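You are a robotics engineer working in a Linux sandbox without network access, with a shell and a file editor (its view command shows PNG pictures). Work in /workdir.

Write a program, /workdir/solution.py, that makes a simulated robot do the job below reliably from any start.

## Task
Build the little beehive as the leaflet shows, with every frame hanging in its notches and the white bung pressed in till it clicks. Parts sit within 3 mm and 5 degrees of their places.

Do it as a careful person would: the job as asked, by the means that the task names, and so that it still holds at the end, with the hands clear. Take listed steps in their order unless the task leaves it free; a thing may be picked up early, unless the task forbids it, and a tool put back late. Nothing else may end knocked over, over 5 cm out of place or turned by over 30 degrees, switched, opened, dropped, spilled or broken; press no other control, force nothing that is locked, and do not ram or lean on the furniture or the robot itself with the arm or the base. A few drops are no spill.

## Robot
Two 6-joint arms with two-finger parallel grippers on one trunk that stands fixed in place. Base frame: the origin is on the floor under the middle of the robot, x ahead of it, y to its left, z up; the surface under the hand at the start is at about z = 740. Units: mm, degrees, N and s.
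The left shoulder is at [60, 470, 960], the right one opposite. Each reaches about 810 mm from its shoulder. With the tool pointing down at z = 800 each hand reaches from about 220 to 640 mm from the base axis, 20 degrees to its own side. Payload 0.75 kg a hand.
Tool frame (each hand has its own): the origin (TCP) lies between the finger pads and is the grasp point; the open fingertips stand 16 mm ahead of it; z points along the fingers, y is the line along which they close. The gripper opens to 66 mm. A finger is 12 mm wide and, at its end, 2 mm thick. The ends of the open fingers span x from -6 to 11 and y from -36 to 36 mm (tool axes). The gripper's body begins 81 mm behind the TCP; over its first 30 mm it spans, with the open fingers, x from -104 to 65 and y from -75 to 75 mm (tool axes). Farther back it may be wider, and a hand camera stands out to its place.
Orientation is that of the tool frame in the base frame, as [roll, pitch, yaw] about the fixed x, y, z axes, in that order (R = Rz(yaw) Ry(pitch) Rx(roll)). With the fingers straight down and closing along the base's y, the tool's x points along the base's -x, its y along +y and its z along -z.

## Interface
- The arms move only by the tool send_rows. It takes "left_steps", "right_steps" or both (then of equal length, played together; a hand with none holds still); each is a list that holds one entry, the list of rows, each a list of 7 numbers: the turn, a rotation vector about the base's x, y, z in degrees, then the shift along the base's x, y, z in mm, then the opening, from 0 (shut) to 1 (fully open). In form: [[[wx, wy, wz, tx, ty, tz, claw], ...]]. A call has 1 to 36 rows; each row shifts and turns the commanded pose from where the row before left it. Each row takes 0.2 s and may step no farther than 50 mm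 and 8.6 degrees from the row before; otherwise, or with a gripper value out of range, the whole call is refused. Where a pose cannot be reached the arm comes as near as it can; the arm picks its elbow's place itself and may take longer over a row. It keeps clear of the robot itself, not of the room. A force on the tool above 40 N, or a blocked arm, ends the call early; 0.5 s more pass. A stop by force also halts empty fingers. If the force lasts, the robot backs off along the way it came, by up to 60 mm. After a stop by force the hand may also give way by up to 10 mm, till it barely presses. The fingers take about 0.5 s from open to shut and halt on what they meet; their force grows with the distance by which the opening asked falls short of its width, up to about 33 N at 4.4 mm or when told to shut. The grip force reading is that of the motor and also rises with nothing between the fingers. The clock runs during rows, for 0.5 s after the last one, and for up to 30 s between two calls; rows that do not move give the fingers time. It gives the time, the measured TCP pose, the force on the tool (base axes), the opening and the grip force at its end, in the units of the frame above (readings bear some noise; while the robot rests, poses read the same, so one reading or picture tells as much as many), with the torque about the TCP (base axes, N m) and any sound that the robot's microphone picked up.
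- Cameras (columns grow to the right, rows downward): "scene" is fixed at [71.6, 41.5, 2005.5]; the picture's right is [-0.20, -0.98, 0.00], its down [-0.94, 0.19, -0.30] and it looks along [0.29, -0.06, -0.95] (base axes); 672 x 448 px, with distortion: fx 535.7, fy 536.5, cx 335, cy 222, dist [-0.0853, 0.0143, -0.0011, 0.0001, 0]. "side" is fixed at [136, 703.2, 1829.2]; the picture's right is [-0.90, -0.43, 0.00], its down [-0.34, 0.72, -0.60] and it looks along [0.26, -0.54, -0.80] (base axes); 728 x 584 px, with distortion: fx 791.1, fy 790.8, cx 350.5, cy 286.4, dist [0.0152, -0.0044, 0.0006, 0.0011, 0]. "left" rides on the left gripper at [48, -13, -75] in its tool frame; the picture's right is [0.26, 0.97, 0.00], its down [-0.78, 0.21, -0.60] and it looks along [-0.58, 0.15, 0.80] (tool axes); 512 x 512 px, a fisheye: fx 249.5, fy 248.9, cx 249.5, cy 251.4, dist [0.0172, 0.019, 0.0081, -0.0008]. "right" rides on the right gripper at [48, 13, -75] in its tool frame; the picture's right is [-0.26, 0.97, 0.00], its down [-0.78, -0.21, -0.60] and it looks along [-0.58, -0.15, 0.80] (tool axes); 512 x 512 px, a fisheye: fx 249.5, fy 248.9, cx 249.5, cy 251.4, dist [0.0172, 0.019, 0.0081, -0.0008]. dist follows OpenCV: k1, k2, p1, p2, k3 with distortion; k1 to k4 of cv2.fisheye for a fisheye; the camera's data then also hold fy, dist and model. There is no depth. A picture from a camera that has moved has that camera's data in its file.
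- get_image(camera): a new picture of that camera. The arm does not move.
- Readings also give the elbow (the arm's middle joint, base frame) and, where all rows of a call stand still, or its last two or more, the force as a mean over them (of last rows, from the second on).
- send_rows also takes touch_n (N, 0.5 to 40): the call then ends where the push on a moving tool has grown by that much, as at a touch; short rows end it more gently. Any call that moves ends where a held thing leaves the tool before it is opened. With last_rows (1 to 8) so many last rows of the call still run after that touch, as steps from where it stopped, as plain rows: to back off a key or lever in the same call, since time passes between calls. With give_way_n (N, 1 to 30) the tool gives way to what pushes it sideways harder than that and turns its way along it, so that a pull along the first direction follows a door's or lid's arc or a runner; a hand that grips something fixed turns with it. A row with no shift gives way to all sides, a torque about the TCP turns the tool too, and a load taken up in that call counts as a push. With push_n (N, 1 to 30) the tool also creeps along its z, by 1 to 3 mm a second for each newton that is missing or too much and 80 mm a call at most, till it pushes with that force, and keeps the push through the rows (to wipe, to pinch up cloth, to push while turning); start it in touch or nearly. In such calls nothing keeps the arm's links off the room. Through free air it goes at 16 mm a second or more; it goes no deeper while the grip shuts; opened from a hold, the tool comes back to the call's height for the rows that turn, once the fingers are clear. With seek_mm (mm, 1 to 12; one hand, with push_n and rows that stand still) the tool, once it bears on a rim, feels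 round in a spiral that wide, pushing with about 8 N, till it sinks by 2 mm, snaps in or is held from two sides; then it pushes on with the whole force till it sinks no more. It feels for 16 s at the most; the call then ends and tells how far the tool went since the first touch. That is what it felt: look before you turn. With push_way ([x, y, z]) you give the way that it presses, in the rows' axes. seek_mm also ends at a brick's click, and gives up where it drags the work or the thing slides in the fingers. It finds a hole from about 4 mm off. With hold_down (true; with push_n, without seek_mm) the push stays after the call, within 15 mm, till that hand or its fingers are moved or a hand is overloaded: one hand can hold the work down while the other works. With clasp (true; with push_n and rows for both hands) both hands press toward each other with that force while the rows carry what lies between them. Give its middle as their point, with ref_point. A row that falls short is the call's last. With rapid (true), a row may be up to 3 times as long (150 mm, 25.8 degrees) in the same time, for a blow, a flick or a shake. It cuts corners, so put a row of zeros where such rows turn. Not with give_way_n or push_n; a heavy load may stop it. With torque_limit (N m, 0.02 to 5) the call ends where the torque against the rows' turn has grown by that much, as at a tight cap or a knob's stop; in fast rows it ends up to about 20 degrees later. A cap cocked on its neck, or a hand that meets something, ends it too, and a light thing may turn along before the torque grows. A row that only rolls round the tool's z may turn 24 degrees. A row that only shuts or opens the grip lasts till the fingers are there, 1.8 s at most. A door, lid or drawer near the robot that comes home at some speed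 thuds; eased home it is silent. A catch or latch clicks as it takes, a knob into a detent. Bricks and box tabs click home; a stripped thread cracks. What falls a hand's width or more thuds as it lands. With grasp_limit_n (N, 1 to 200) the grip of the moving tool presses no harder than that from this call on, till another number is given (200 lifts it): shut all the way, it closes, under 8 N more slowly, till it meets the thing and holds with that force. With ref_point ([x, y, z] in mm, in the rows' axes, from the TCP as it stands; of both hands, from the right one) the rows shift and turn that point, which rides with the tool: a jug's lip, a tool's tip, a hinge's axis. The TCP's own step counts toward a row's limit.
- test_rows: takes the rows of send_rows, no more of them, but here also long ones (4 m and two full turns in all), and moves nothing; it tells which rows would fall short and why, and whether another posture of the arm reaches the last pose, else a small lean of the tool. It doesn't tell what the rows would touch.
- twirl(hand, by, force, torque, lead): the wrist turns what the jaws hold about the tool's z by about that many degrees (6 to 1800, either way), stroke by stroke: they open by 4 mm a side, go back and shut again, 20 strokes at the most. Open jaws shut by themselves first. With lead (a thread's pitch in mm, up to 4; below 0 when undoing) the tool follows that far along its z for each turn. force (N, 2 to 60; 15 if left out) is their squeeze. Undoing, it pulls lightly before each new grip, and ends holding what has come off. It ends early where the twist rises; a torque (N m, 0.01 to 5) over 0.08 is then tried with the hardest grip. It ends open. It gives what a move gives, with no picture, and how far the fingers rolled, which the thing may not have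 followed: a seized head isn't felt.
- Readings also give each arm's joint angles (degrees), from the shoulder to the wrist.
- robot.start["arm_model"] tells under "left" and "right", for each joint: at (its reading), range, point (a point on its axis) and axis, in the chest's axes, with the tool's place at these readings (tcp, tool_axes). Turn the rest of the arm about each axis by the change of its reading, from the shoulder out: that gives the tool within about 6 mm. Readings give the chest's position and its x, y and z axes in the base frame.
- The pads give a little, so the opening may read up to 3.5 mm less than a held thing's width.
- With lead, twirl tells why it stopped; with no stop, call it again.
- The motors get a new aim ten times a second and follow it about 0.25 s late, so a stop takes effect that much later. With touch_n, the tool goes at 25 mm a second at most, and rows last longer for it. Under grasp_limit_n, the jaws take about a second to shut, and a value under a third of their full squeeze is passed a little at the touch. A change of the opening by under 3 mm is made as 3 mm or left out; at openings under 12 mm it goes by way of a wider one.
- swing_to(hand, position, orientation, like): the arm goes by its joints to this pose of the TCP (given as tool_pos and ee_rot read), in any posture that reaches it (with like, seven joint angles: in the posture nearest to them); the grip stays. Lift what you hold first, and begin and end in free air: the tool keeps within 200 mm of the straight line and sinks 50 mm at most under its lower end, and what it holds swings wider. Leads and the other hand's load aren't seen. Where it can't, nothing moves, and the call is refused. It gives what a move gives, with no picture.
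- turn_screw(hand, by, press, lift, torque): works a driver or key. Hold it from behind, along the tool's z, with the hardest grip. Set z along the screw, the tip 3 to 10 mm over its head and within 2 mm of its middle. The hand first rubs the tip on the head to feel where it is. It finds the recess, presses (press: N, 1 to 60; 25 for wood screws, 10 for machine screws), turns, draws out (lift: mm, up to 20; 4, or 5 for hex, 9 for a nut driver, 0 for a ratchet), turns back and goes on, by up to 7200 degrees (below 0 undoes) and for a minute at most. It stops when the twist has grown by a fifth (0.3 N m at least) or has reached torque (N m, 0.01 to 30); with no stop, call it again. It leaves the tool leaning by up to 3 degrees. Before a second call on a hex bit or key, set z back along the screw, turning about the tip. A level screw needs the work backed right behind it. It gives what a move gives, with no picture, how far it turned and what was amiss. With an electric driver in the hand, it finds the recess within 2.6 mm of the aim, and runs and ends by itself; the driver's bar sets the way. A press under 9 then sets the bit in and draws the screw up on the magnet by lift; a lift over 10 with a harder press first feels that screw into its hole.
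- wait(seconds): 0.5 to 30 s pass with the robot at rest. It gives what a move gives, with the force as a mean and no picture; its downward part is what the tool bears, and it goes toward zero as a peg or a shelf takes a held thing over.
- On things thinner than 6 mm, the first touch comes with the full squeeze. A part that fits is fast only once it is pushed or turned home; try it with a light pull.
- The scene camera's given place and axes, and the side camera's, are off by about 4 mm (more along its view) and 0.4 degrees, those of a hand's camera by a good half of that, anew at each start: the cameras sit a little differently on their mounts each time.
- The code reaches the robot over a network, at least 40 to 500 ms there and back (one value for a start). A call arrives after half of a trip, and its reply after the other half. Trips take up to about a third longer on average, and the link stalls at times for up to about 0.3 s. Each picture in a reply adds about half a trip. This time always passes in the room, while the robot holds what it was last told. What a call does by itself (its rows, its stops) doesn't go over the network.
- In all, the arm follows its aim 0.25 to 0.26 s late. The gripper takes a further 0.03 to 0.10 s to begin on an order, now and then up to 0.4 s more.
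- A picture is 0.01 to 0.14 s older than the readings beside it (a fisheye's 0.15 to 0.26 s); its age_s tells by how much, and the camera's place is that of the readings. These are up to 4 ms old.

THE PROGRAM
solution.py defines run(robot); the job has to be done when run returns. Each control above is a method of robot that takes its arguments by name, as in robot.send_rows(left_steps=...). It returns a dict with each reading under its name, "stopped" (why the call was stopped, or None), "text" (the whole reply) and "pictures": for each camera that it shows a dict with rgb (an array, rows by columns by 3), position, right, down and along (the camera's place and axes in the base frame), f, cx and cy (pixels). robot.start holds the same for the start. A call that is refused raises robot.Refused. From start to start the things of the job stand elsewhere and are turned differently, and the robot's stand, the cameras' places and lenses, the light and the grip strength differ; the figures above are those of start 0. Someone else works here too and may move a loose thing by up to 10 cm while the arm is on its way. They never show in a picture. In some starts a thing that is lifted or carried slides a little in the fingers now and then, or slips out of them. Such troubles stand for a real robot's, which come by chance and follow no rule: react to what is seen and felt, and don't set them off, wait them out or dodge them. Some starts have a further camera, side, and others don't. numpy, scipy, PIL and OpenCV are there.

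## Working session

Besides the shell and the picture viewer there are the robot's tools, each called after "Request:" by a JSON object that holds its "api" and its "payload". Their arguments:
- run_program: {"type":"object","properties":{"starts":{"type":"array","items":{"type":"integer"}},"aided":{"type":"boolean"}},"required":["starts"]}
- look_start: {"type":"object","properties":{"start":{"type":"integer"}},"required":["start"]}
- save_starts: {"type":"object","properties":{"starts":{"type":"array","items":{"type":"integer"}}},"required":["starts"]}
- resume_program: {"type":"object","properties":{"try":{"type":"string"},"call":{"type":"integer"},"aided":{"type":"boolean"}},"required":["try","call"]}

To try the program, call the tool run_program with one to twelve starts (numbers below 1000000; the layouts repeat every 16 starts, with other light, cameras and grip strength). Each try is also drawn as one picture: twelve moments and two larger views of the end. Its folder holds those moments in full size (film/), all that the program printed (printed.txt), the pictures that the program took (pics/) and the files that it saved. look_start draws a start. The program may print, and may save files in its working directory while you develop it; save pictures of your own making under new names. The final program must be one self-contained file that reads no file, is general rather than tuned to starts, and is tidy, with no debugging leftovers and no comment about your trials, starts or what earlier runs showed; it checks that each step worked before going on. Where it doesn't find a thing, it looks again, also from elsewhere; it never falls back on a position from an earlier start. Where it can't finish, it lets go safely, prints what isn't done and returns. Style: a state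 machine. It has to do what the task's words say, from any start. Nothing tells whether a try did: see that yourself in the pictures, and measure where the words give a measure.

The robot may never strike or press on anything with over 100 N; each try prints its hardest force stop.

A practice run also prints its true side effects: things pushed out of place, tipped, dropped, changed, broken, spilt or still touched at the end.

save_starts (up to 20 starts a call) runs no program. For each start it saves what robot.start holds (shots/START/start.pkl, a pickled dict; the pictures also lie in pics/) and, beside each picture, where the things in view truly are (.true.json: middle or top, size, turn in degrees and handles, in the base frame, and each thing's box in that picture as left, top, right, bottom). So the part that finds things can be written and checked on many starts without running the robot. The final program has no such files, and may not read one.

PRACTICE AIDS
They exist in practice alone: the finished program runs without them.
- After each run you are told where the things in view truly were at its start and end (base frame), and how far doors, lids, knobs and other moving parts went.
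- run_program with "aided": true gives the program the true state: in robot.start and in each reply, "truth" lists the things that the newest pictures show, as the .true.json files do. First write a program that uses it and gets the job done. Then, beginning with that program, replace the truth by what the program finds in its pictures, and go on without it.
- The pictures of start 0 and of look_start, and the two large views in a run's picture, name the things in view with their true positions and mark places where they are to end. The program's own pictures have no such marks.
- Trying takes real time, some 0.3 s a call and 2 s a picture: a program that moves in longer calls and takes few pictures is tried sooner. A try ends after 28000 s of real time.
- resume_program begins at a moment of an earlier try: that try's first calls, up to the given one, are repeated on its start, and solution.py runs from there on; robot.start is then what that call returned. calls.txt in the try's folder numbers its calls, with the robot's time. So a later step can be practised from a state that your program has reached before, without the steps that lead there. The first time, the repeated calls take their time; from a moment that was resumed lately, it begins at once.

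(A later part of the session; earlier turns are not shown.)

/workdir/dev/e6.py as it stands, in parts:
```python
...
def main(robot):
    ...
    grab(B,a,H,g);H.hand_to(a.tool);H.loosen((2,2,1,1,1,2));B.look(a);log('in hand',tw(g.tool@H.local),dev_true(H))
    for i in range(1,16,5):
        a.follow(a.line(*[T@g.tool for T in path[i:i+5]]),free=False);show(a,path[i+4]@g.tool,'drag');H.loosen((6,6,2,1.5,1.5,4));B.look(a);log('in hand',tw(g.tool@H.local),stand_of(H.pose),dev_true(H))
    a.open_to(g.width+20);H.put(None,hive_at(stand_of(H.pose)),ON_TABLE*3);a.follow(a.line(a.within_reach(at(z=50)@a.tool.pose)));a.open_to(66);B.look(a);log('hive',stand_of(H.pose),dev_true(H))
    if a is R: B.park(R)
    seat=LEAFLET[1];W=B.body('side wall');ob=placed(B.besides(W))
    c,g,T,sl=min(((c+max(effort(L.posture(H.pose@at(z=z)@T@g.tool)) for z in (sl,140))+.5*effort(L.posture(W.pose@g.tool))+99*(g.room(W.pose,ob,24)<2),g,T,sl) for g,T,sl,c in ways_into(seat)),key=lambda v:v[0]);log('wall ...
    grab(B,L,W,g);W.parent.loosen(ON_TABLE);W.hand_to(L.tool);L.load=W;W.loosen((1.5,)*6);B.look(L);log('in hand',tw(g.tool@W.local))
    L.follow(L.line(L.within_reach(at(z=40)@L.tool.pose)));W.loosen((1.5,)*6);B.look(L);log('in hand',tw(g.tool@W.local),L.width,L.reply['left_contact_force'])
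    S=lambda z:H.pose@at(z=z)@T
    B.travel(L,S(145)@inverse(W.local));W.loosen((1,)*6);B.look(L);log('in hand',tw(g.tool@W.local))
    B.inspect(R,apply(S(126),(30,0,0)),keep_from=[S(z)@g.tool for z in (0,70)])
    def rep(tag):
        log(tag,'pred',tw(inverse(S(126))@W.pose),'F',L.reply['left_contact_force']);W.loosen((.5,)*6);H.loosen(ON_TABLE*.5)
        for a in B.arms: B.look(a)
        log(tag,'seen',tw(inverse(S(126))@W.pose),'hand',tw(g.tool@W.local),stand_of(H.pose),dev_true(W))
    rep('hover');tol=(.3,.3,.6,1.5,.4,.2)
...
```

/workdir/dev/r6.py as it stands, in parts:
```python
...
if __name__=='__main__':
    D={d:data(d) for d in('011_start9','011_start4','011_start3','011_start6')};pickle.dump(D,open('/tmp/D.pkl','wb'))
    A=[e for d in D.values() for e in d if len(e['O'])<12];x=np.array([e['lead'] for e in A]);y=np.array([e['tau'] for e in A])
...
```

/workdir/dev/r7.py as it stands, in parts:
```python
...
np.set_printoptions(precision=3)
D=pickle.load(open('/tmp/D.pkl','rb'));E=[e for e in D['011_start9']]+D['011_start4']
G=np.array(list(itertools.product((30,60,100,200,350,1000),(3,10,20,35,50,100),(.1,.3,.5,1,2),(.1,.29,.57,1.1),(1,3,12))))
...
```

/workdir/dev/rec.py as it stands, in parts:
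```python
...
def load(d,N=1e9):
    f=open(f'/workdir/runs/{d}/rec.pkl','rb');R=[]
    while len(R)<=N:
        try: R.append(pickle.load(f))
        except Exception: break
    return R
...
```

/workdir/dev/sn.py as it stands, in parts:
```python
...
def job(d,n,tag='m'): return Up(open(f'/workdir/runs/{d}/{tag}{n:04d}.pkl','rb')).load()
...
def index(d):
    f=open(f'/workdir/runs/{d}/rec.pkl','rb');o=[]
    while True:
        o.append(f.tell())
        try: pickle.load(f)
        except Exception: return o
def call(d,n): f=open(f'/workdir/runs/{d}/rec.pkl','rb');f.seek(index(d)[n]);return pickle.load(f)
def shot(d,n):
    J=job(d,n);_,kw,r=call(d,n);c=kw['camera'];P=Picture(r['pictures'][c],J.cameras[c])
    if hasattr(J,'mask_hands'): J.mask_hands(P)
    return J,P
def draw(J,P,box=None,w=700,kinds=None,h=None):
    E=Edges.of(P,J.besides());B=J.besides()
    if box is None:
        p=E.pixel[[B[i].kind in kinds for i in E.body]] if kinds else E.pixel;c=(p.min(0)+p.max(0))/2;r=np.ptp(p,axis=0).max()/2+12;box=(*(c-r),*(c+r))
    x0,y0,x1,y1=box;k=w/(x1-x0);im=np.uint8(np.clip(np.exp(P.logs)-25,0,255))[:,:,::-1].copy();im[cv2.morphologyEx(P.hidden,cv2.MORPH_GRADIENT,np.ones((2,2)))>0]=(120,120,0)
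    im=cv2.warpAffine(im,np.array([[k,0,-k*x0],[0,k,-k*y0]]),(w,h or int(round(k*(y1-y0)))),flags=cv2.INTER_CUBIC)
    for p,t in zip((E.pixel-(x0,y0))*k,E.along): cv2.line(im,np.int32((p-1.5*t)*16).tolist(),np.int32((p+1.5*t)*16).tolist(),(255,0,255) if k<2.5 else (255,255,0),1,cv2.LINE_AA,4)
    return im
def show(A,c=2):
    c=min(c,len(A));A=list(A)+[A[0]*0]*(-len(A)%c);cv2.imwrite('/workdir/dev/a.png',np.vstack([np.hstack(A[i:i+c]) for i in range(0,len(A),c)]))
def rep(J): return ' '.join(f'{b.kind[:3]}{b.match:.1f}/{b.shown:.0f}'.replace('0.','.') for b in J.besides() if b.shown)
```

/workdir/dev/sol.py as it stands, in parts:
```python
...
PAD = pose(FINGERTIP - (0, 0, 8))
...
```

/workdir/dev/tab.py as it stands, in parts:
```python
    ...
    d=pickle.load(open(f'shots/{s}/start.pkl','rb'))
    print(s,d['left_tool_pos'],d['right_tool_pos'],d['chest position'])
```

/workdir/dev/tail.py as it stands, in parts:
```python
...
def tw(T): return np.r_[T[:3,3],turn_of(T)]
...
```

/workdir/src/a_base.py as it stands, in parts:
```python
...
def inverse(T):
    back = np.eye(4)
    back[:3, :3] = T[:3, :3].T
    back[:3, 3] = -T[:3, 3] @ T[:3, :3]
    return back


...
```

View /workdir/runs/012_start4/film.png

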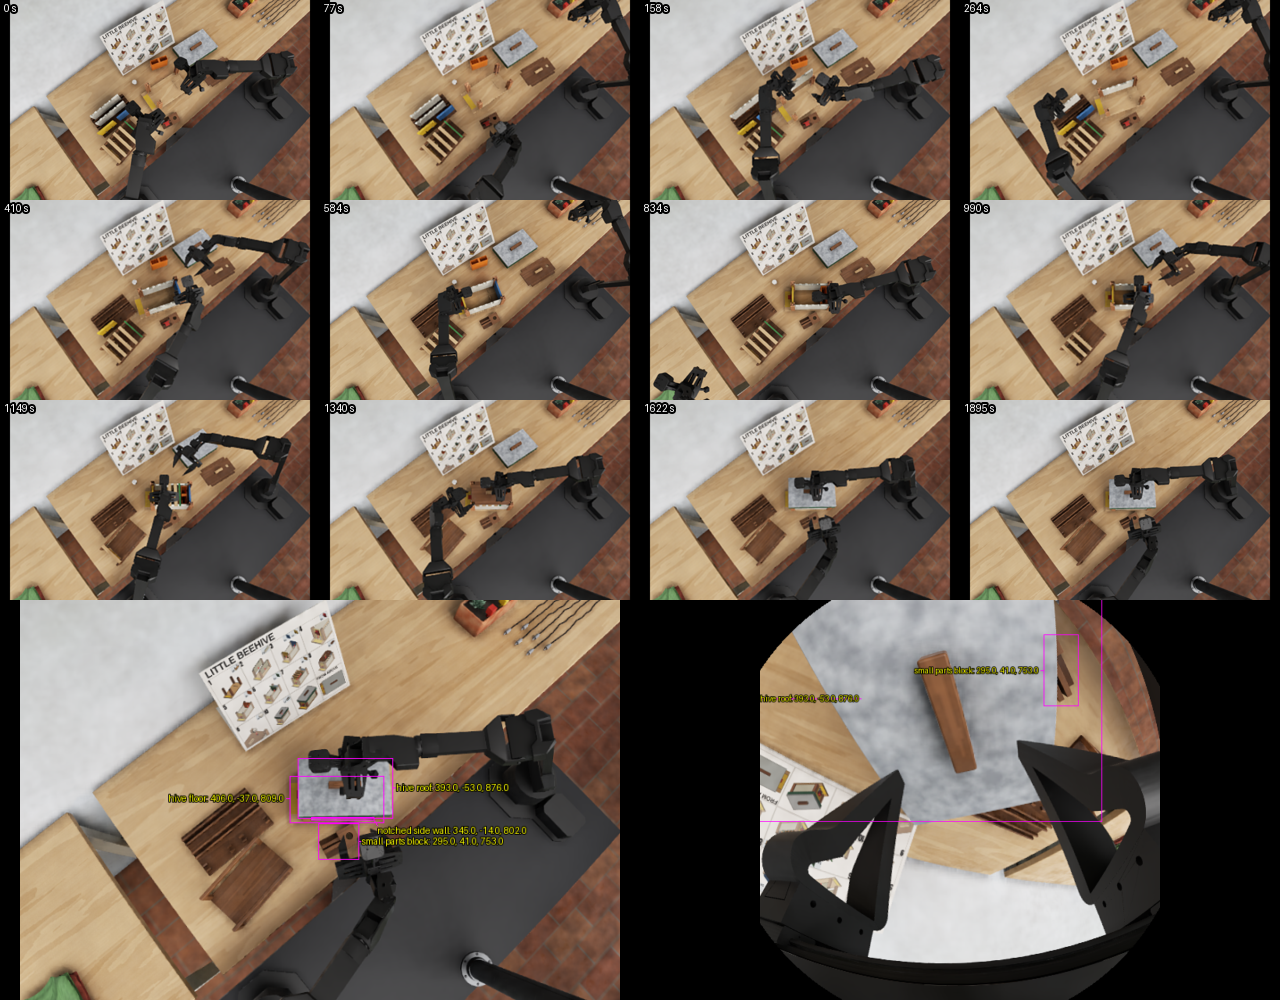

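```bash
cd /workdir/dev && ./lg 012_start4 655 860 | cut -c1-130; ./lg 012_start4 520 655 | grep CHECK; ./lg 012_start4 341 416 | grep -c .; python3 - <<'E'
import pickle
f=open('/workdir/runs/012_start4/rec.pkl','rb');n=255;pics=0;calls=0;seen={}
while True:
    try: nm,kw,r=pickle.load(f)
    except: break
    pics+=nm=='get_image';calls+=1
    for t in r.get('truth',[]) if isinstance(r,dict) else []: seen[t['name']]=t
    if nm=='send_rows' and calls==5: print(r.keys(), list(r.get('pictures',{})))
print(pics,calls)
for k in ('hive roof','feed hole bung','crown board','candy feeder'): print(seen[k])
E
```

```text
656 == check frame
658 CHECK frame [-.2 -.3 .2 -.3 -.1 -.0] T-B [-.1 -.1 -.7] tilt 0
658 == choose frame
659 plan 1 [409.8 -36.5 -130.7]
659 == take crown board right grip [2.2 -.0 26.4] tilt 20 lean 0 slide .0 cost .0
673 == carry crown board
679 == insert crown board
683 z45 [.9 .3 -.4 -.2 -.2 .1] hand [1.3 5.3 .5] Fz -2.5 T-B [-.3 -.0 -.6] tilt 1
689 z31 [-.4 -.7 -.3 -.0 .1 -.1] hand [1.2 5.3 .4] Fz -.5 T-B [.3 .4 -.7] tilt 0
695 z31 [.9 -.6 -.6 .0 -.2 -.1] hand [1.2 5.3 .4] Fz -2.1 T-B [-.3 1.0 -.4] tilt 0
701 z31 [-1.2 .8 .5 -.3 .2 .0] hand [1.2 5.4 .4] Fz -.5 T-B [-.3 .4 -.5] tilt 1
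707 z31 [1.2 -.3 -.2 .0 -.4 .1] hand [1.2 5.4 .4] Fz -1.4 T-B [-.5 .6 .2] tilt 1
710 z17 [-.6 .2 .2 .1 .0 -.2] hand [1.2 5.4 .4] Fz -.9 T-B [-.2 .2 -.2] tilt 0
713 z-0 [-.0 .2 .9 .1 .0 -.2] hand [1.3 5.2 .5] Fz .5 T-B [-.8 .2 -.9] tilt 0
713 == release crown board
716 == check crown board
719 CHECK crown board [-.1 .4 .2 .2 -.0 -.2] T-B [-.7 .0 -.2] tilt 0
719 == choose crown board
720 plan 1 [409.4 -36.7 -131.0]
720 == take bung left grip [7.5 -.0 27.8] tilt 40 lean 0 slide .0 cost .7
743 == carry bung
749 == insert bung
753 z40 [.4 .6 -.1 .1 -.0 .3] hand [-.8 -.5 2.3] Fz -.4 T-B [.3 -.9 .1] tilt 2
756 z13 [.4 .5 -.4 -.0 .1 -.1] hand [-.6 -.6 2.3] Fz 1.0 T-B [-.4 -1.5 -.6] tilt 2
762 z13 [.2 .1 -.4 -.2 .6 -.1] hand [-.5 -.7 2.2] Fz 1.0 T-B [-.7 -.9 -.6] tilt 2
765 z5 [.9 .9 4.1 .2 -.1 -.4] hand [-.4 -1.7 2.5] Fz .9 T-B [.7 .2 -1.1] tilt 2
768 z5 [-.9 .6 2.9 .2 .7 .1] hand [-.4 -1.7 2.5] Fz 6.9 T-B [.5 .7 -.9] tilt 3
771 z5 [-1.4 .4 1.6 .1 .9 .0] hand [-.1 -.7 2.3] Fz 9.0 T-B [.7 .2 .4] tilt 3
771 == release bung
774 == press bung
785 press [.8 -1.2 3.5] [-3.6 8.2 10.6] T-B [1.0 1.5 1.2] tilt 2
786 press [1.5 -2.6 2.9] [.8 -3.3 13.3] T-B [1.0 1.5 .2] tilt 3
787 press [-.6 -2.1 .8] [-.6 -.4 14.3] T-B [1.0 1.5 -1.8] tilt 5
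788 >> {'heard': 'snap'}
788 press [-.2 -1.1 .1] [2.4 -5.9 16.2] T-B [.3 .9 -2.8] tilt 2
789 press [-.1 -.8 -.1] [2.1 -5.9 16.9] T-B [.3 .9 -2.8] tilt 1
790 press [-.6 .3 -.1] [-.4 1.9 16.1] T-B [.1 -.5 -2.8] tilt 1
791 press [.1 -.6 -.4] [-.5 -2.7 18.0] T-B [.3 .9 -2.8] tilt 0
792 press [.6 -1.1 -.6] [1.3 -8.1 24.6] T-B [.3 .9 -2.8] tilt 0
793 press [.5 -.7 -.6] [-.4 -3.9 24.2] T-B [.3 .9 -2.8] tilt 0
794 press [.1 -.4 -.6] [2.1 -4.3 21.5] T-B [.3 .9 -2.8] tilt 0
795 press [-.3 -.2 -.6] [-1.9 9.4 17.5] T-B [-.5 .3 -2.8] tilt 0
796 press [.2 -.4 -.7] [.4 -6.4 25.2] T-B [-.5 .3 -2.8] tilt 0
797 press [.7 -.9 -.6] [1.8 -9.2 29.3] T-B [.3 .9 -2.8] tilt 0
798 press [.6 -.7 -.6] [4.5 -12.7 29.0] T-B [.3 .9 -2.8] tilt 0
799 press [-.0 .0 -.3] [-2.1 9.3 20.8] T-B [-.5 .3 -2.8] tilt 0
800 press [.2 -.3 -.3] [-3.6 12.8 23.7] T-B [-.5 .3 -2.8] tilt 0
802 == check bung
805 CHECK bung [.3 -.6 1.1 -.7 -1.0 .0] T-B [.3 .9 .9] tilt 0
805 == choose bung
806 plan 0 [408.9 -36.9 -130.8]
806 == take roof right grip [.6 .0 56.5] tilt 10 lean 0 slide .0 cost .0
825 == carry roof
832 == insert roof
835 z48 [1.0 -.8 .8 .1 .0 -.2] hand [-.3 -.1 .3] Fz -1.9 T-B [-.4 .3 -1.8] tilt 0
840 z32 [.5 .0 -1.1 .1 .0 -.3] hand [-.3 -.1 .3] Fz -3.6 T-B [-.3 .4 -.9] tilt 0
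843 z17 [.3 -.0 -.1 .0 -.1 .2] hand [-.2 .0 .3] Fz .1 T-B [-.6 .4 -.9] tilt 0
846 z0 [-1.8 .5 -.9 .0 .2 .1] hand [-.1 -.0 .3] Fz -4.1 T-B [-.3 1.5 -1.1] tilt 0
846 == release roof
849 == check roof
852 CHECK roof [-1.6 .7 -3.0 .0 .1 .1] T-B [-.2 1.6 -1.0] tilt 0
852 TROUBLE the roof sits 3.4 mm and .1 degrees off
852 == recover roof
858 == choose roof
859 plan 0 [409.5 -37.3 -131.0]
859 == take roof right grip [2.8 .0 57.3] tilt 20 lean 0 slide .0 cost .0
560 CHECK frame [.4 .3 .1 .0 .2 .0] T-B [-.3 .2 -.6] tilt 0
611 CHECK frame [-.7 -.1 .1 .1 .2 .1] T-B [.0 .0 -.6] tilt 0
16
266 750
{'name': 'hive roof', 'centre': [393.0, -53.0, 876.0], 'size': [255.0, 165.0, 56.0], 'yaw': 51.0, 'tilt': 0, 'foot_top_z': [848.0, 904.0]}
{'name': 'feed hole bung', 'centre': [345.0, -111.0, 862.0], 'size': [30.0, 30.0, 20.0], 'yaw': 4.0, 'tilt': 0, 'foot_top_z': [852.0, 872.0]}
{'name': 'crown board', 'centre': [394.0, -53.0, 863.0], 'size': [224.0, 134.0, 22.0], 'yaw': -130.0, 'tilt': 0, 'foot_top_z': [852.0, 874.0]}
{'name': 'candy feeder', 'centre': [347.0, -112.0, 794.0], 'size': [34.0, 108.0, 84.0], 'yaw': -129.0, 'tilt': 0, 'foot_top_z': [752.0, 836.0]}
```

```bash
cd /workdir/dev && export OMP_NUM_THREADS=1 OPENBLAS_NUM_THREADS=1 && cat > t.py <<'E'
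from sn import *
import glob
for n in (34,35,36,37):
    nm,kw,r=call('011_start1',n);print(n,nm,r.get('left_tool_pos'),r.get('left_gripper_width'),r.get('left_gripper_force'),r.get('left_contact_force'),r.get('stopped'))
# hand offsets over time for each take
for d in ('012_start4','011_start4','011_start3','011_start6','011_start9','011_start1'):
    last=None;o=''
    for f in sorted(glob.glob(f'/workdir/runs/{d}/m[0-9]*.pkl')):
        n=int(f[-8:-4]);J=job(d,n)
        a=[a for a in J.arms if a.load]
        if not a: last=None;continue
        p=a[0].load
        if p.parent is not a[0].tool: continue
        h=S.tw(inverse(PAD)@p.local@J.way.grip.tool@PAD)[[0,2,4]]
        if last is None: o+=f'\n {d} {p.kind[:4]} {n}:{h}';c=0
        elif c<4 and abs(h-last).max()>1.2: o+=f' +{c}:{h}'
        c+=1;last=h
    print(o.replace('  ',' '))
E
python3 t.py
```

```text
34 send_rows [487.4, 52.3, 870.9] 46.9 0.0 [1.9, -1.6, -2.3] None
35 send_rows [487.2, 52.3, 870.9] 23.8 33.1 [3.2, -3.4, -0.4] None
36 send_rows [479.7, 55.2, 870.2] 0.0 26.6 [-1.8, 2.7, -0.9] stopped in row 14 (left hand): the held thing left the tool; the commanded pose is now the measured one
37 send_rows [480.4, 54.5, 871.4] 0.0 25.5 [-1.6, 0.7, -4.6] None

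 012_start4 gate 265:[-0.8 0.3 -0.0] +3:[-1.0 -0.2 -2.2]
 012_start4 feed 306:[0.8 0.4 0.2] +3:[ 2.5 -2.0 0.5]
 012_start4 excl 429:[-0.4 0.6 -0.4] +3:[1.0 2.2 2.6]
 012_start4 fram 481:[0.3 1.0 0.3]
 012_start4 fram 531:[-0.8 0.7 -0.1] +3:[0.3 1.7 2.8]
 012_start4 fram 573:[0.1 0.3 0.1]
 012_start4 fram 624:[-0.8 0.6 -0.2]
 012_start4 crow 670:[-0.2 0.8 -0.2] +3:[1.5 5.1 0.5]
 012_start4 bung 739:[-0.3 -0.3 0.5] +1:[-0.6 -0.6 1.7]
 012_start4 roof 821:[-0.2 0.1 0.1]
 012_start4 roof 871:[-0.4 0.5 -0.2]
 012_start4 roof 919:[ 0.1 0.2 -0.1]
 012_start4 roof 969:[ 0.1 -0.6 -0.1]

 011_start4 side 48:[ 0.0 -0.0 0.0]
 011_start4 side 112:[ 0.0 -0.0 0.0]
 011_start4 end 160:[ 0.0 -0.0 0.0] +2:[5.8 2.1 7.0] +3:[13.0 7.4 0.6]
 011_start4 entr 207:[ 0.0 -0.0 0.0] +3:[1.7 3.8 0.2]
 011_start4 gate 266:[-0.0 -0.0 0.0] +2:[-0.9 1.0 1.6] +3:[-0.4 0.4 -2.2]

 011_start3 side 44:[ 0.0 -0.0 0.0] +3:[-1.0 -0.5 0.7]
 011_start3 side 127:[ 0.0 -0.0 0.0] +1:[0.3 1.8 0.4]
 011_start3 end 170:[ 0.0 -0.0 0.0]
 011_start3 entr 269:[ 0.0 -0.0 0.0] +1:[ 0.1 1.2 -0.2]
 011_start3 gate 332:[-0.0 -0.0 0.0]

 011_start6 side 41:[ 0.0 -0.0 0.0] +1:[0.3 0.8 1.5] +3:[-1.1 -0.7 0.3]
 011_start6 side 151:[ 0.0 -0.0 0.0] +1:[2.1 3.7 0.7] +3:[0.3 4.8 0.6]
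 011_start6 end 204:[ 0.0 -0.0 0.0]
 011_start6 entr 293:[ 0.0 -0.0 0.0]
 011_start6 gate 647:[-0.0 -0.0 0.0] +3:[ 0.3 -2.0 -1.8]

 011_start9 side 44:[ 0.0 -0.0 0.0] +3:[ 1.6 -2.5 0.6]
 011_start9 side 102:[ 0.0 -0.0 0.0] +3:[-0.8 -2.2 -0.4]
 011_start9 end 161:[-0.0 -0.0 0.0]
 011_start9 entr 248:[ 0.0 -0.0 0.0] +3:[ 0.1 -1.6 -0.3]
 011_start9 gate 301:[-0.0 -0.0 0.0] +2:[-0.6 1.4 1.4] +3:[ 0.5 0.4 -1.4]

 011_start1 side 98:[ 0.0 -0.0 0.0] +3:[-3.1 0.9 1.4]
```

```bash
cd /workdir/dev && export OMP_NUM_THREADS=1 OPENBLAS_NUM_THREADS=1 && cat pl.py | head -40; cat > t.py <<'E'
from sn import *
import glob
d='012_start4';ns=sorted(int(f[-8:-4]) for f in glob.glob(f'/workdir/runs/{d}/m[0-9]*.pkl'));print([n for n in ns if 745<n<850 or 315<n<335])
A=[]
for n,k in ((761,'bung'),(762,'bung'),(804,'bung'),(322,'feeder'),(323,'feeder'),(706,'crown board'),(707,'crown board'),(839,'roof')):
    J,P=shot(d,n);A.append(draw(J,P,kinds=[k],w=400,h=400));print(n,rep(J))
show(A,4)
E
python3 t.py
```

```text
"""pl.py kinds run:from:to:step ... : residuals of the models' planes"""
from sn import *
import glob,multiprocessing as mp
kinds=sys.argv[1].split(',');init=Edges.__init__
def ini(s,picture,poses,body,points,tangents,sides): init(s,picture,poses,body,points,tangents,sides);s.P=points;s.T=tangents;s.poses=poses
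Edges.__init__=ini
def one(a):
    J,P=shot(*a);out=[]
    if not P.fisheye: return out
    J.match(P);B=J.besides();E=Edges.of(P,B);E.scan(7);off,worth=E.nearest(np.zeros(len(E.body)),3)
    for i,b in enumerate(B):
        if b.kind not in kinds or b.match<.25: continue
        r=np.flatnonzero(E.body==i);L=apply(inverse(E.poses[i]),E.P[r]);T=abs(E.T[r]@E.poses[i][:3,:3])
        for j,p,t in zip(r,L,T):
            g=E.shift[j,6*i:6*i+3]
            if norm(g)<.8: continue
            if t.max()>.9999 and b.kind!='bung':
                sym=lambda k:k<2 and (b.kind,k) not in(('gate',1),('side wall',0))
                row=[((b.kind,'xyz'[k],round(abs(p[k]) if sym(k) else p[k],1)+0),g[k]*(np.sign(p[k]) if sym(k) else 1)) for k in range(3) if t[k]<.5]
            else: c=p[:2]-(0 if b.kind=='bung' else (HOLE_X,0));row=[((b.kind,'r',round(norm(c),1)),g[:2]@unit(c)),((b.kind,'z',round(p[2],1)),g[2])]+([((b.kind,'hole',0),g[0])] if b.kind!='bung' else [])
            out.append((row,off[j],worth[j],E.weight[j]))
    return out
A=[(d,n) for a in sys.argv[2:] for d,lo,hi,st in [a.split(':')] for n in [n for n in range(int(lo),int(hi)) if os.path.exists(f'../runs/{d}/m{n:04d}.pkl')][::int(st)]]
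R=sum(mp.Pool(2).map(one,A),[]);K=sorted({k for r in R for k,_ in r[0]});I={k:i for i,k in enumerate(K)};M=np.zeros((len(R),len(K)))
for m,r in zip(M,R):
    for k,v in r[0]: m[I[k]]=v
y,wo,w=np.array([r[1:] for r in R]).T;x=np.zeros(len(K))
for _ in range(8): W=w*wo/(1+((y-M@x)/1.2)**2);H=M.T@(M*W[:,None]);x=np.linalg.solve(H+2*np.eye(len(K)),M.T@(W*y))
for kind in kinds: print(kind,' '.join(f'{k[1]}{k[2]:g}:{x[i]:+.1f}({wo[M[:,i]!=0].mean():.1f})'.replace('+0.','+.').replace(':-0.',':-.').replace('(0.','(.') for k,i in I.items() if k[0]==kind and H[i,i]>8))
[316, 319, 320, 322, 323, 326, 327, 330, 331, 333, 334, 748, 749, 752, 753, 755, 756, 761, 762, 764, 765, 767, 768, 770, 771, 775, 776, 804, 805, 806, 809, 818, 821, 826, 831, 832, 834, 835, 839, 840, 842, 843, 845, 846]Traceback (most recent call last):
  File "/workdir/dev/t.py", line 6, in <module>
    J,P=shot(d,n);A.append(draw(J,P,kinds=[k],w=400,h=400));print(n,rep(J))
        ~~~~^^^^^
  File "/workdir/dev/sn.py", line 17, in shot
    J=job(d,n);_,kw,r=call(d,n);c=kw['camera'];P=Picture(r['pictures'][c],J.cameras[c])
                      ~~~~^^^^^
  File "/workdir/dev/sn.py", line 15, in call
    def call(d,n): f=open(f'/workdir/runs/{d}/rec.pkl','rb');f.seek(index(d)[n]);return pickle.load(f)
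                                                                    ~~~~~~~~^^^
IndexError: list index out of range
```

View /workdir/dev/a.png

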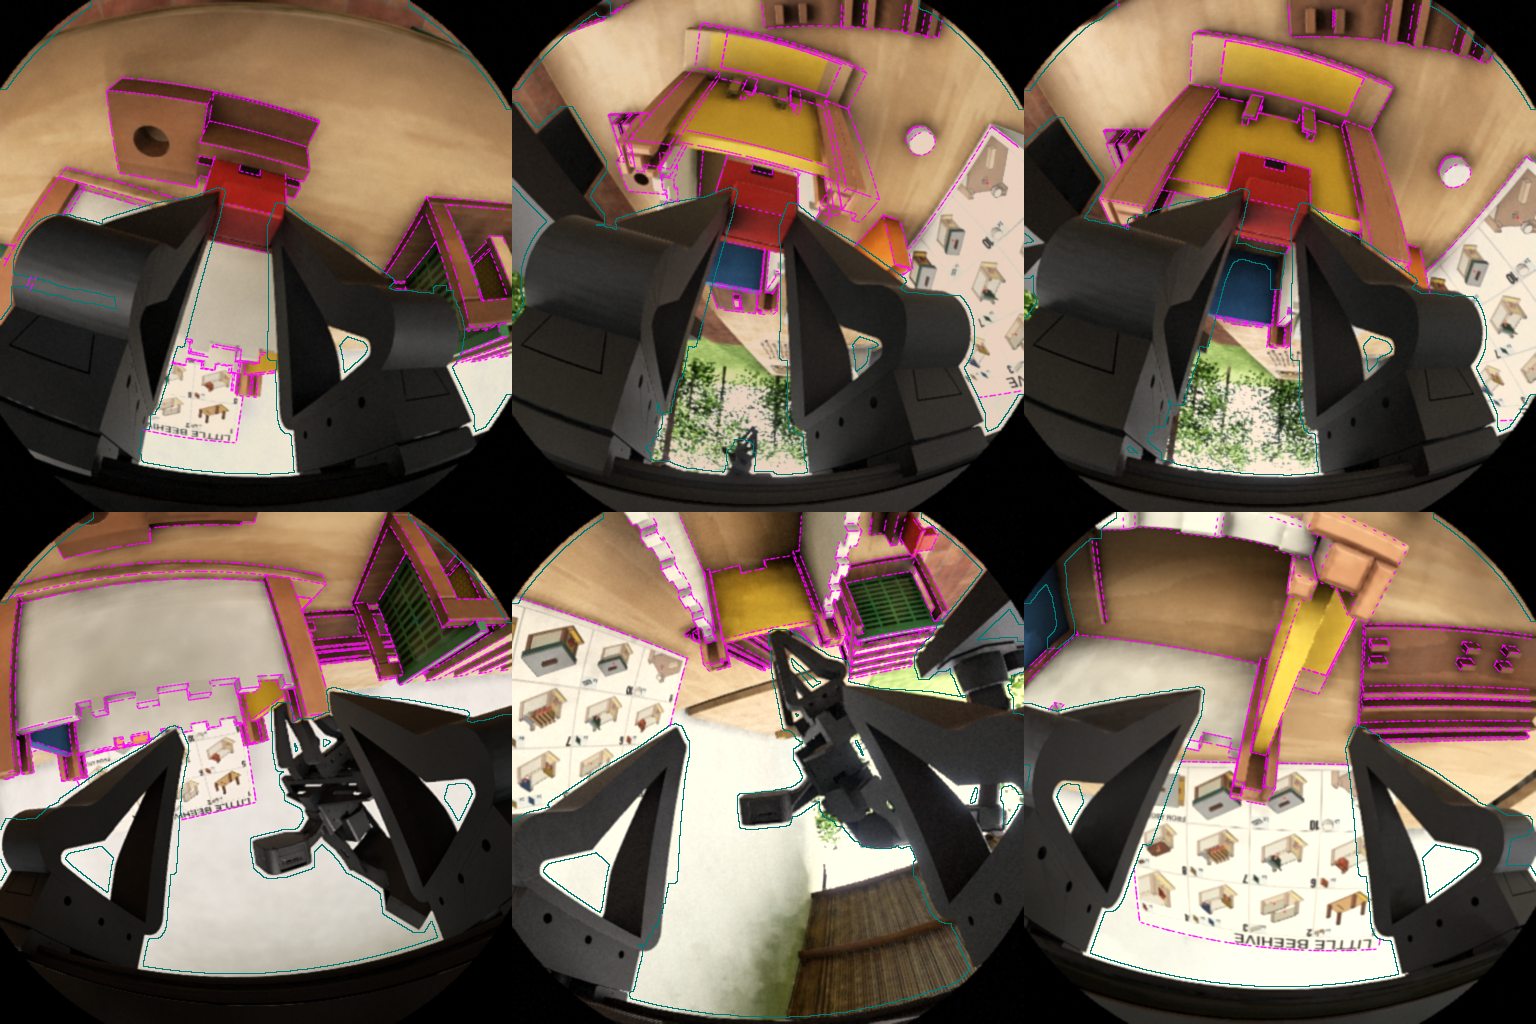

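```bash
cd /workdir/dev && export OMP_NUM_THREADS=1 OPENBLAS_NUM_THREADS=1 && sed -i "s#f=open(f'/workdir/runs/{d}/rec.pkl','rb');o=\[\]#f=open(f'/workdir/runs/{d}/rec.pkl','rb');o=[0]*int(open(f'/workdir/runs/{d}/log.txt').read(20).split()[0])#" sn.py && python3 t.py | tail -8 | sed -E 's/(lea|cra|rac|blo)[.0-9/]+ ?//g' && python3 pl.py "bung,roof,crown board,feeder,excluder,frame" 012_start4:291:860:1
```

```text
761 roo.9/74 sid.8/42 fra.9/20 exc.8/8 cro.8/203 flo.7/95 bun.7/32
762 sid.7/86 fra.8/15 fra.9/12 exc.7/9 cro.7/191 flo.8/189 bun.2/17
804 roo.9/138 cro.8/205 flo.7/110 bun.5/36
322 roo.9/88 sid.9/105 sid.7/143 ent.7/52 cro.9/96 fee.2/109 flo.9/224
323 roo.7/134 sid.8/71 sid.8/74 end.0/15 ent1.0/24 fee.7/84 flo.7/162 
706 cro.9/151 
707 roo.8/75 sid.9/95 ent.6/43 fra.7/12 fra.8/14 fra.7/27 fra.6/49 exc.5/9 cro.7/178 flo.8/232 gat.6/31
839 roo.9/163 
bung r10:+.2(.8) r15:+.1(.8) z0:+.3(.8) z8:-.5(.8) z19.6:-.0(.8)
roof x44:+.2(.5) x127.4:+.0(.7) y8.4:+.1(.5) y82.5:+.2(.6) z0:-.1(.7) z26:+.3(.6) z37:-.2(.6) z55:-.2(.5)
crown board hole0:-.1(.8) r11:-.2(.8) x29.8:-.7(.5) x65:-.0(.9) x94:-.1(.5) x112:-.1(.6) y7.9:-.1(.6) y11:-.1(.8) y49:-.1(.6) y67:-.1(.6) z0:-.0(.6) z5.8:+.2(.6) z5.9:+.4(.9) z21.6:+.1(.7)
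feeder x14.2:-.1(.4) x16.8:-.1(.4) y6.2:-1.6(.4) y51.4:-.4(.3) y54:+.0(.4) z0:+.0(.5) z84:-.2(.4)
excluder x1.2:+.4(.3) x4:+.1(.5) y54.7:-.1(.4) y67:-.1(.4) z-98:+.5(.3) z-8:+.2(.4) z0:+.0(.5)
frame x1.5:+.7(.4) x4.7:-.3(.2) x7.7:+.3(.4) x9.1:+.0(.6) y46:+.2(.3) y52.6:+.1(.5) y67:+.0(.7) z-85:+.3(.3) z-78.5:-.2(.3) z-8:+.1(.6) z0:-.0(.6)
```

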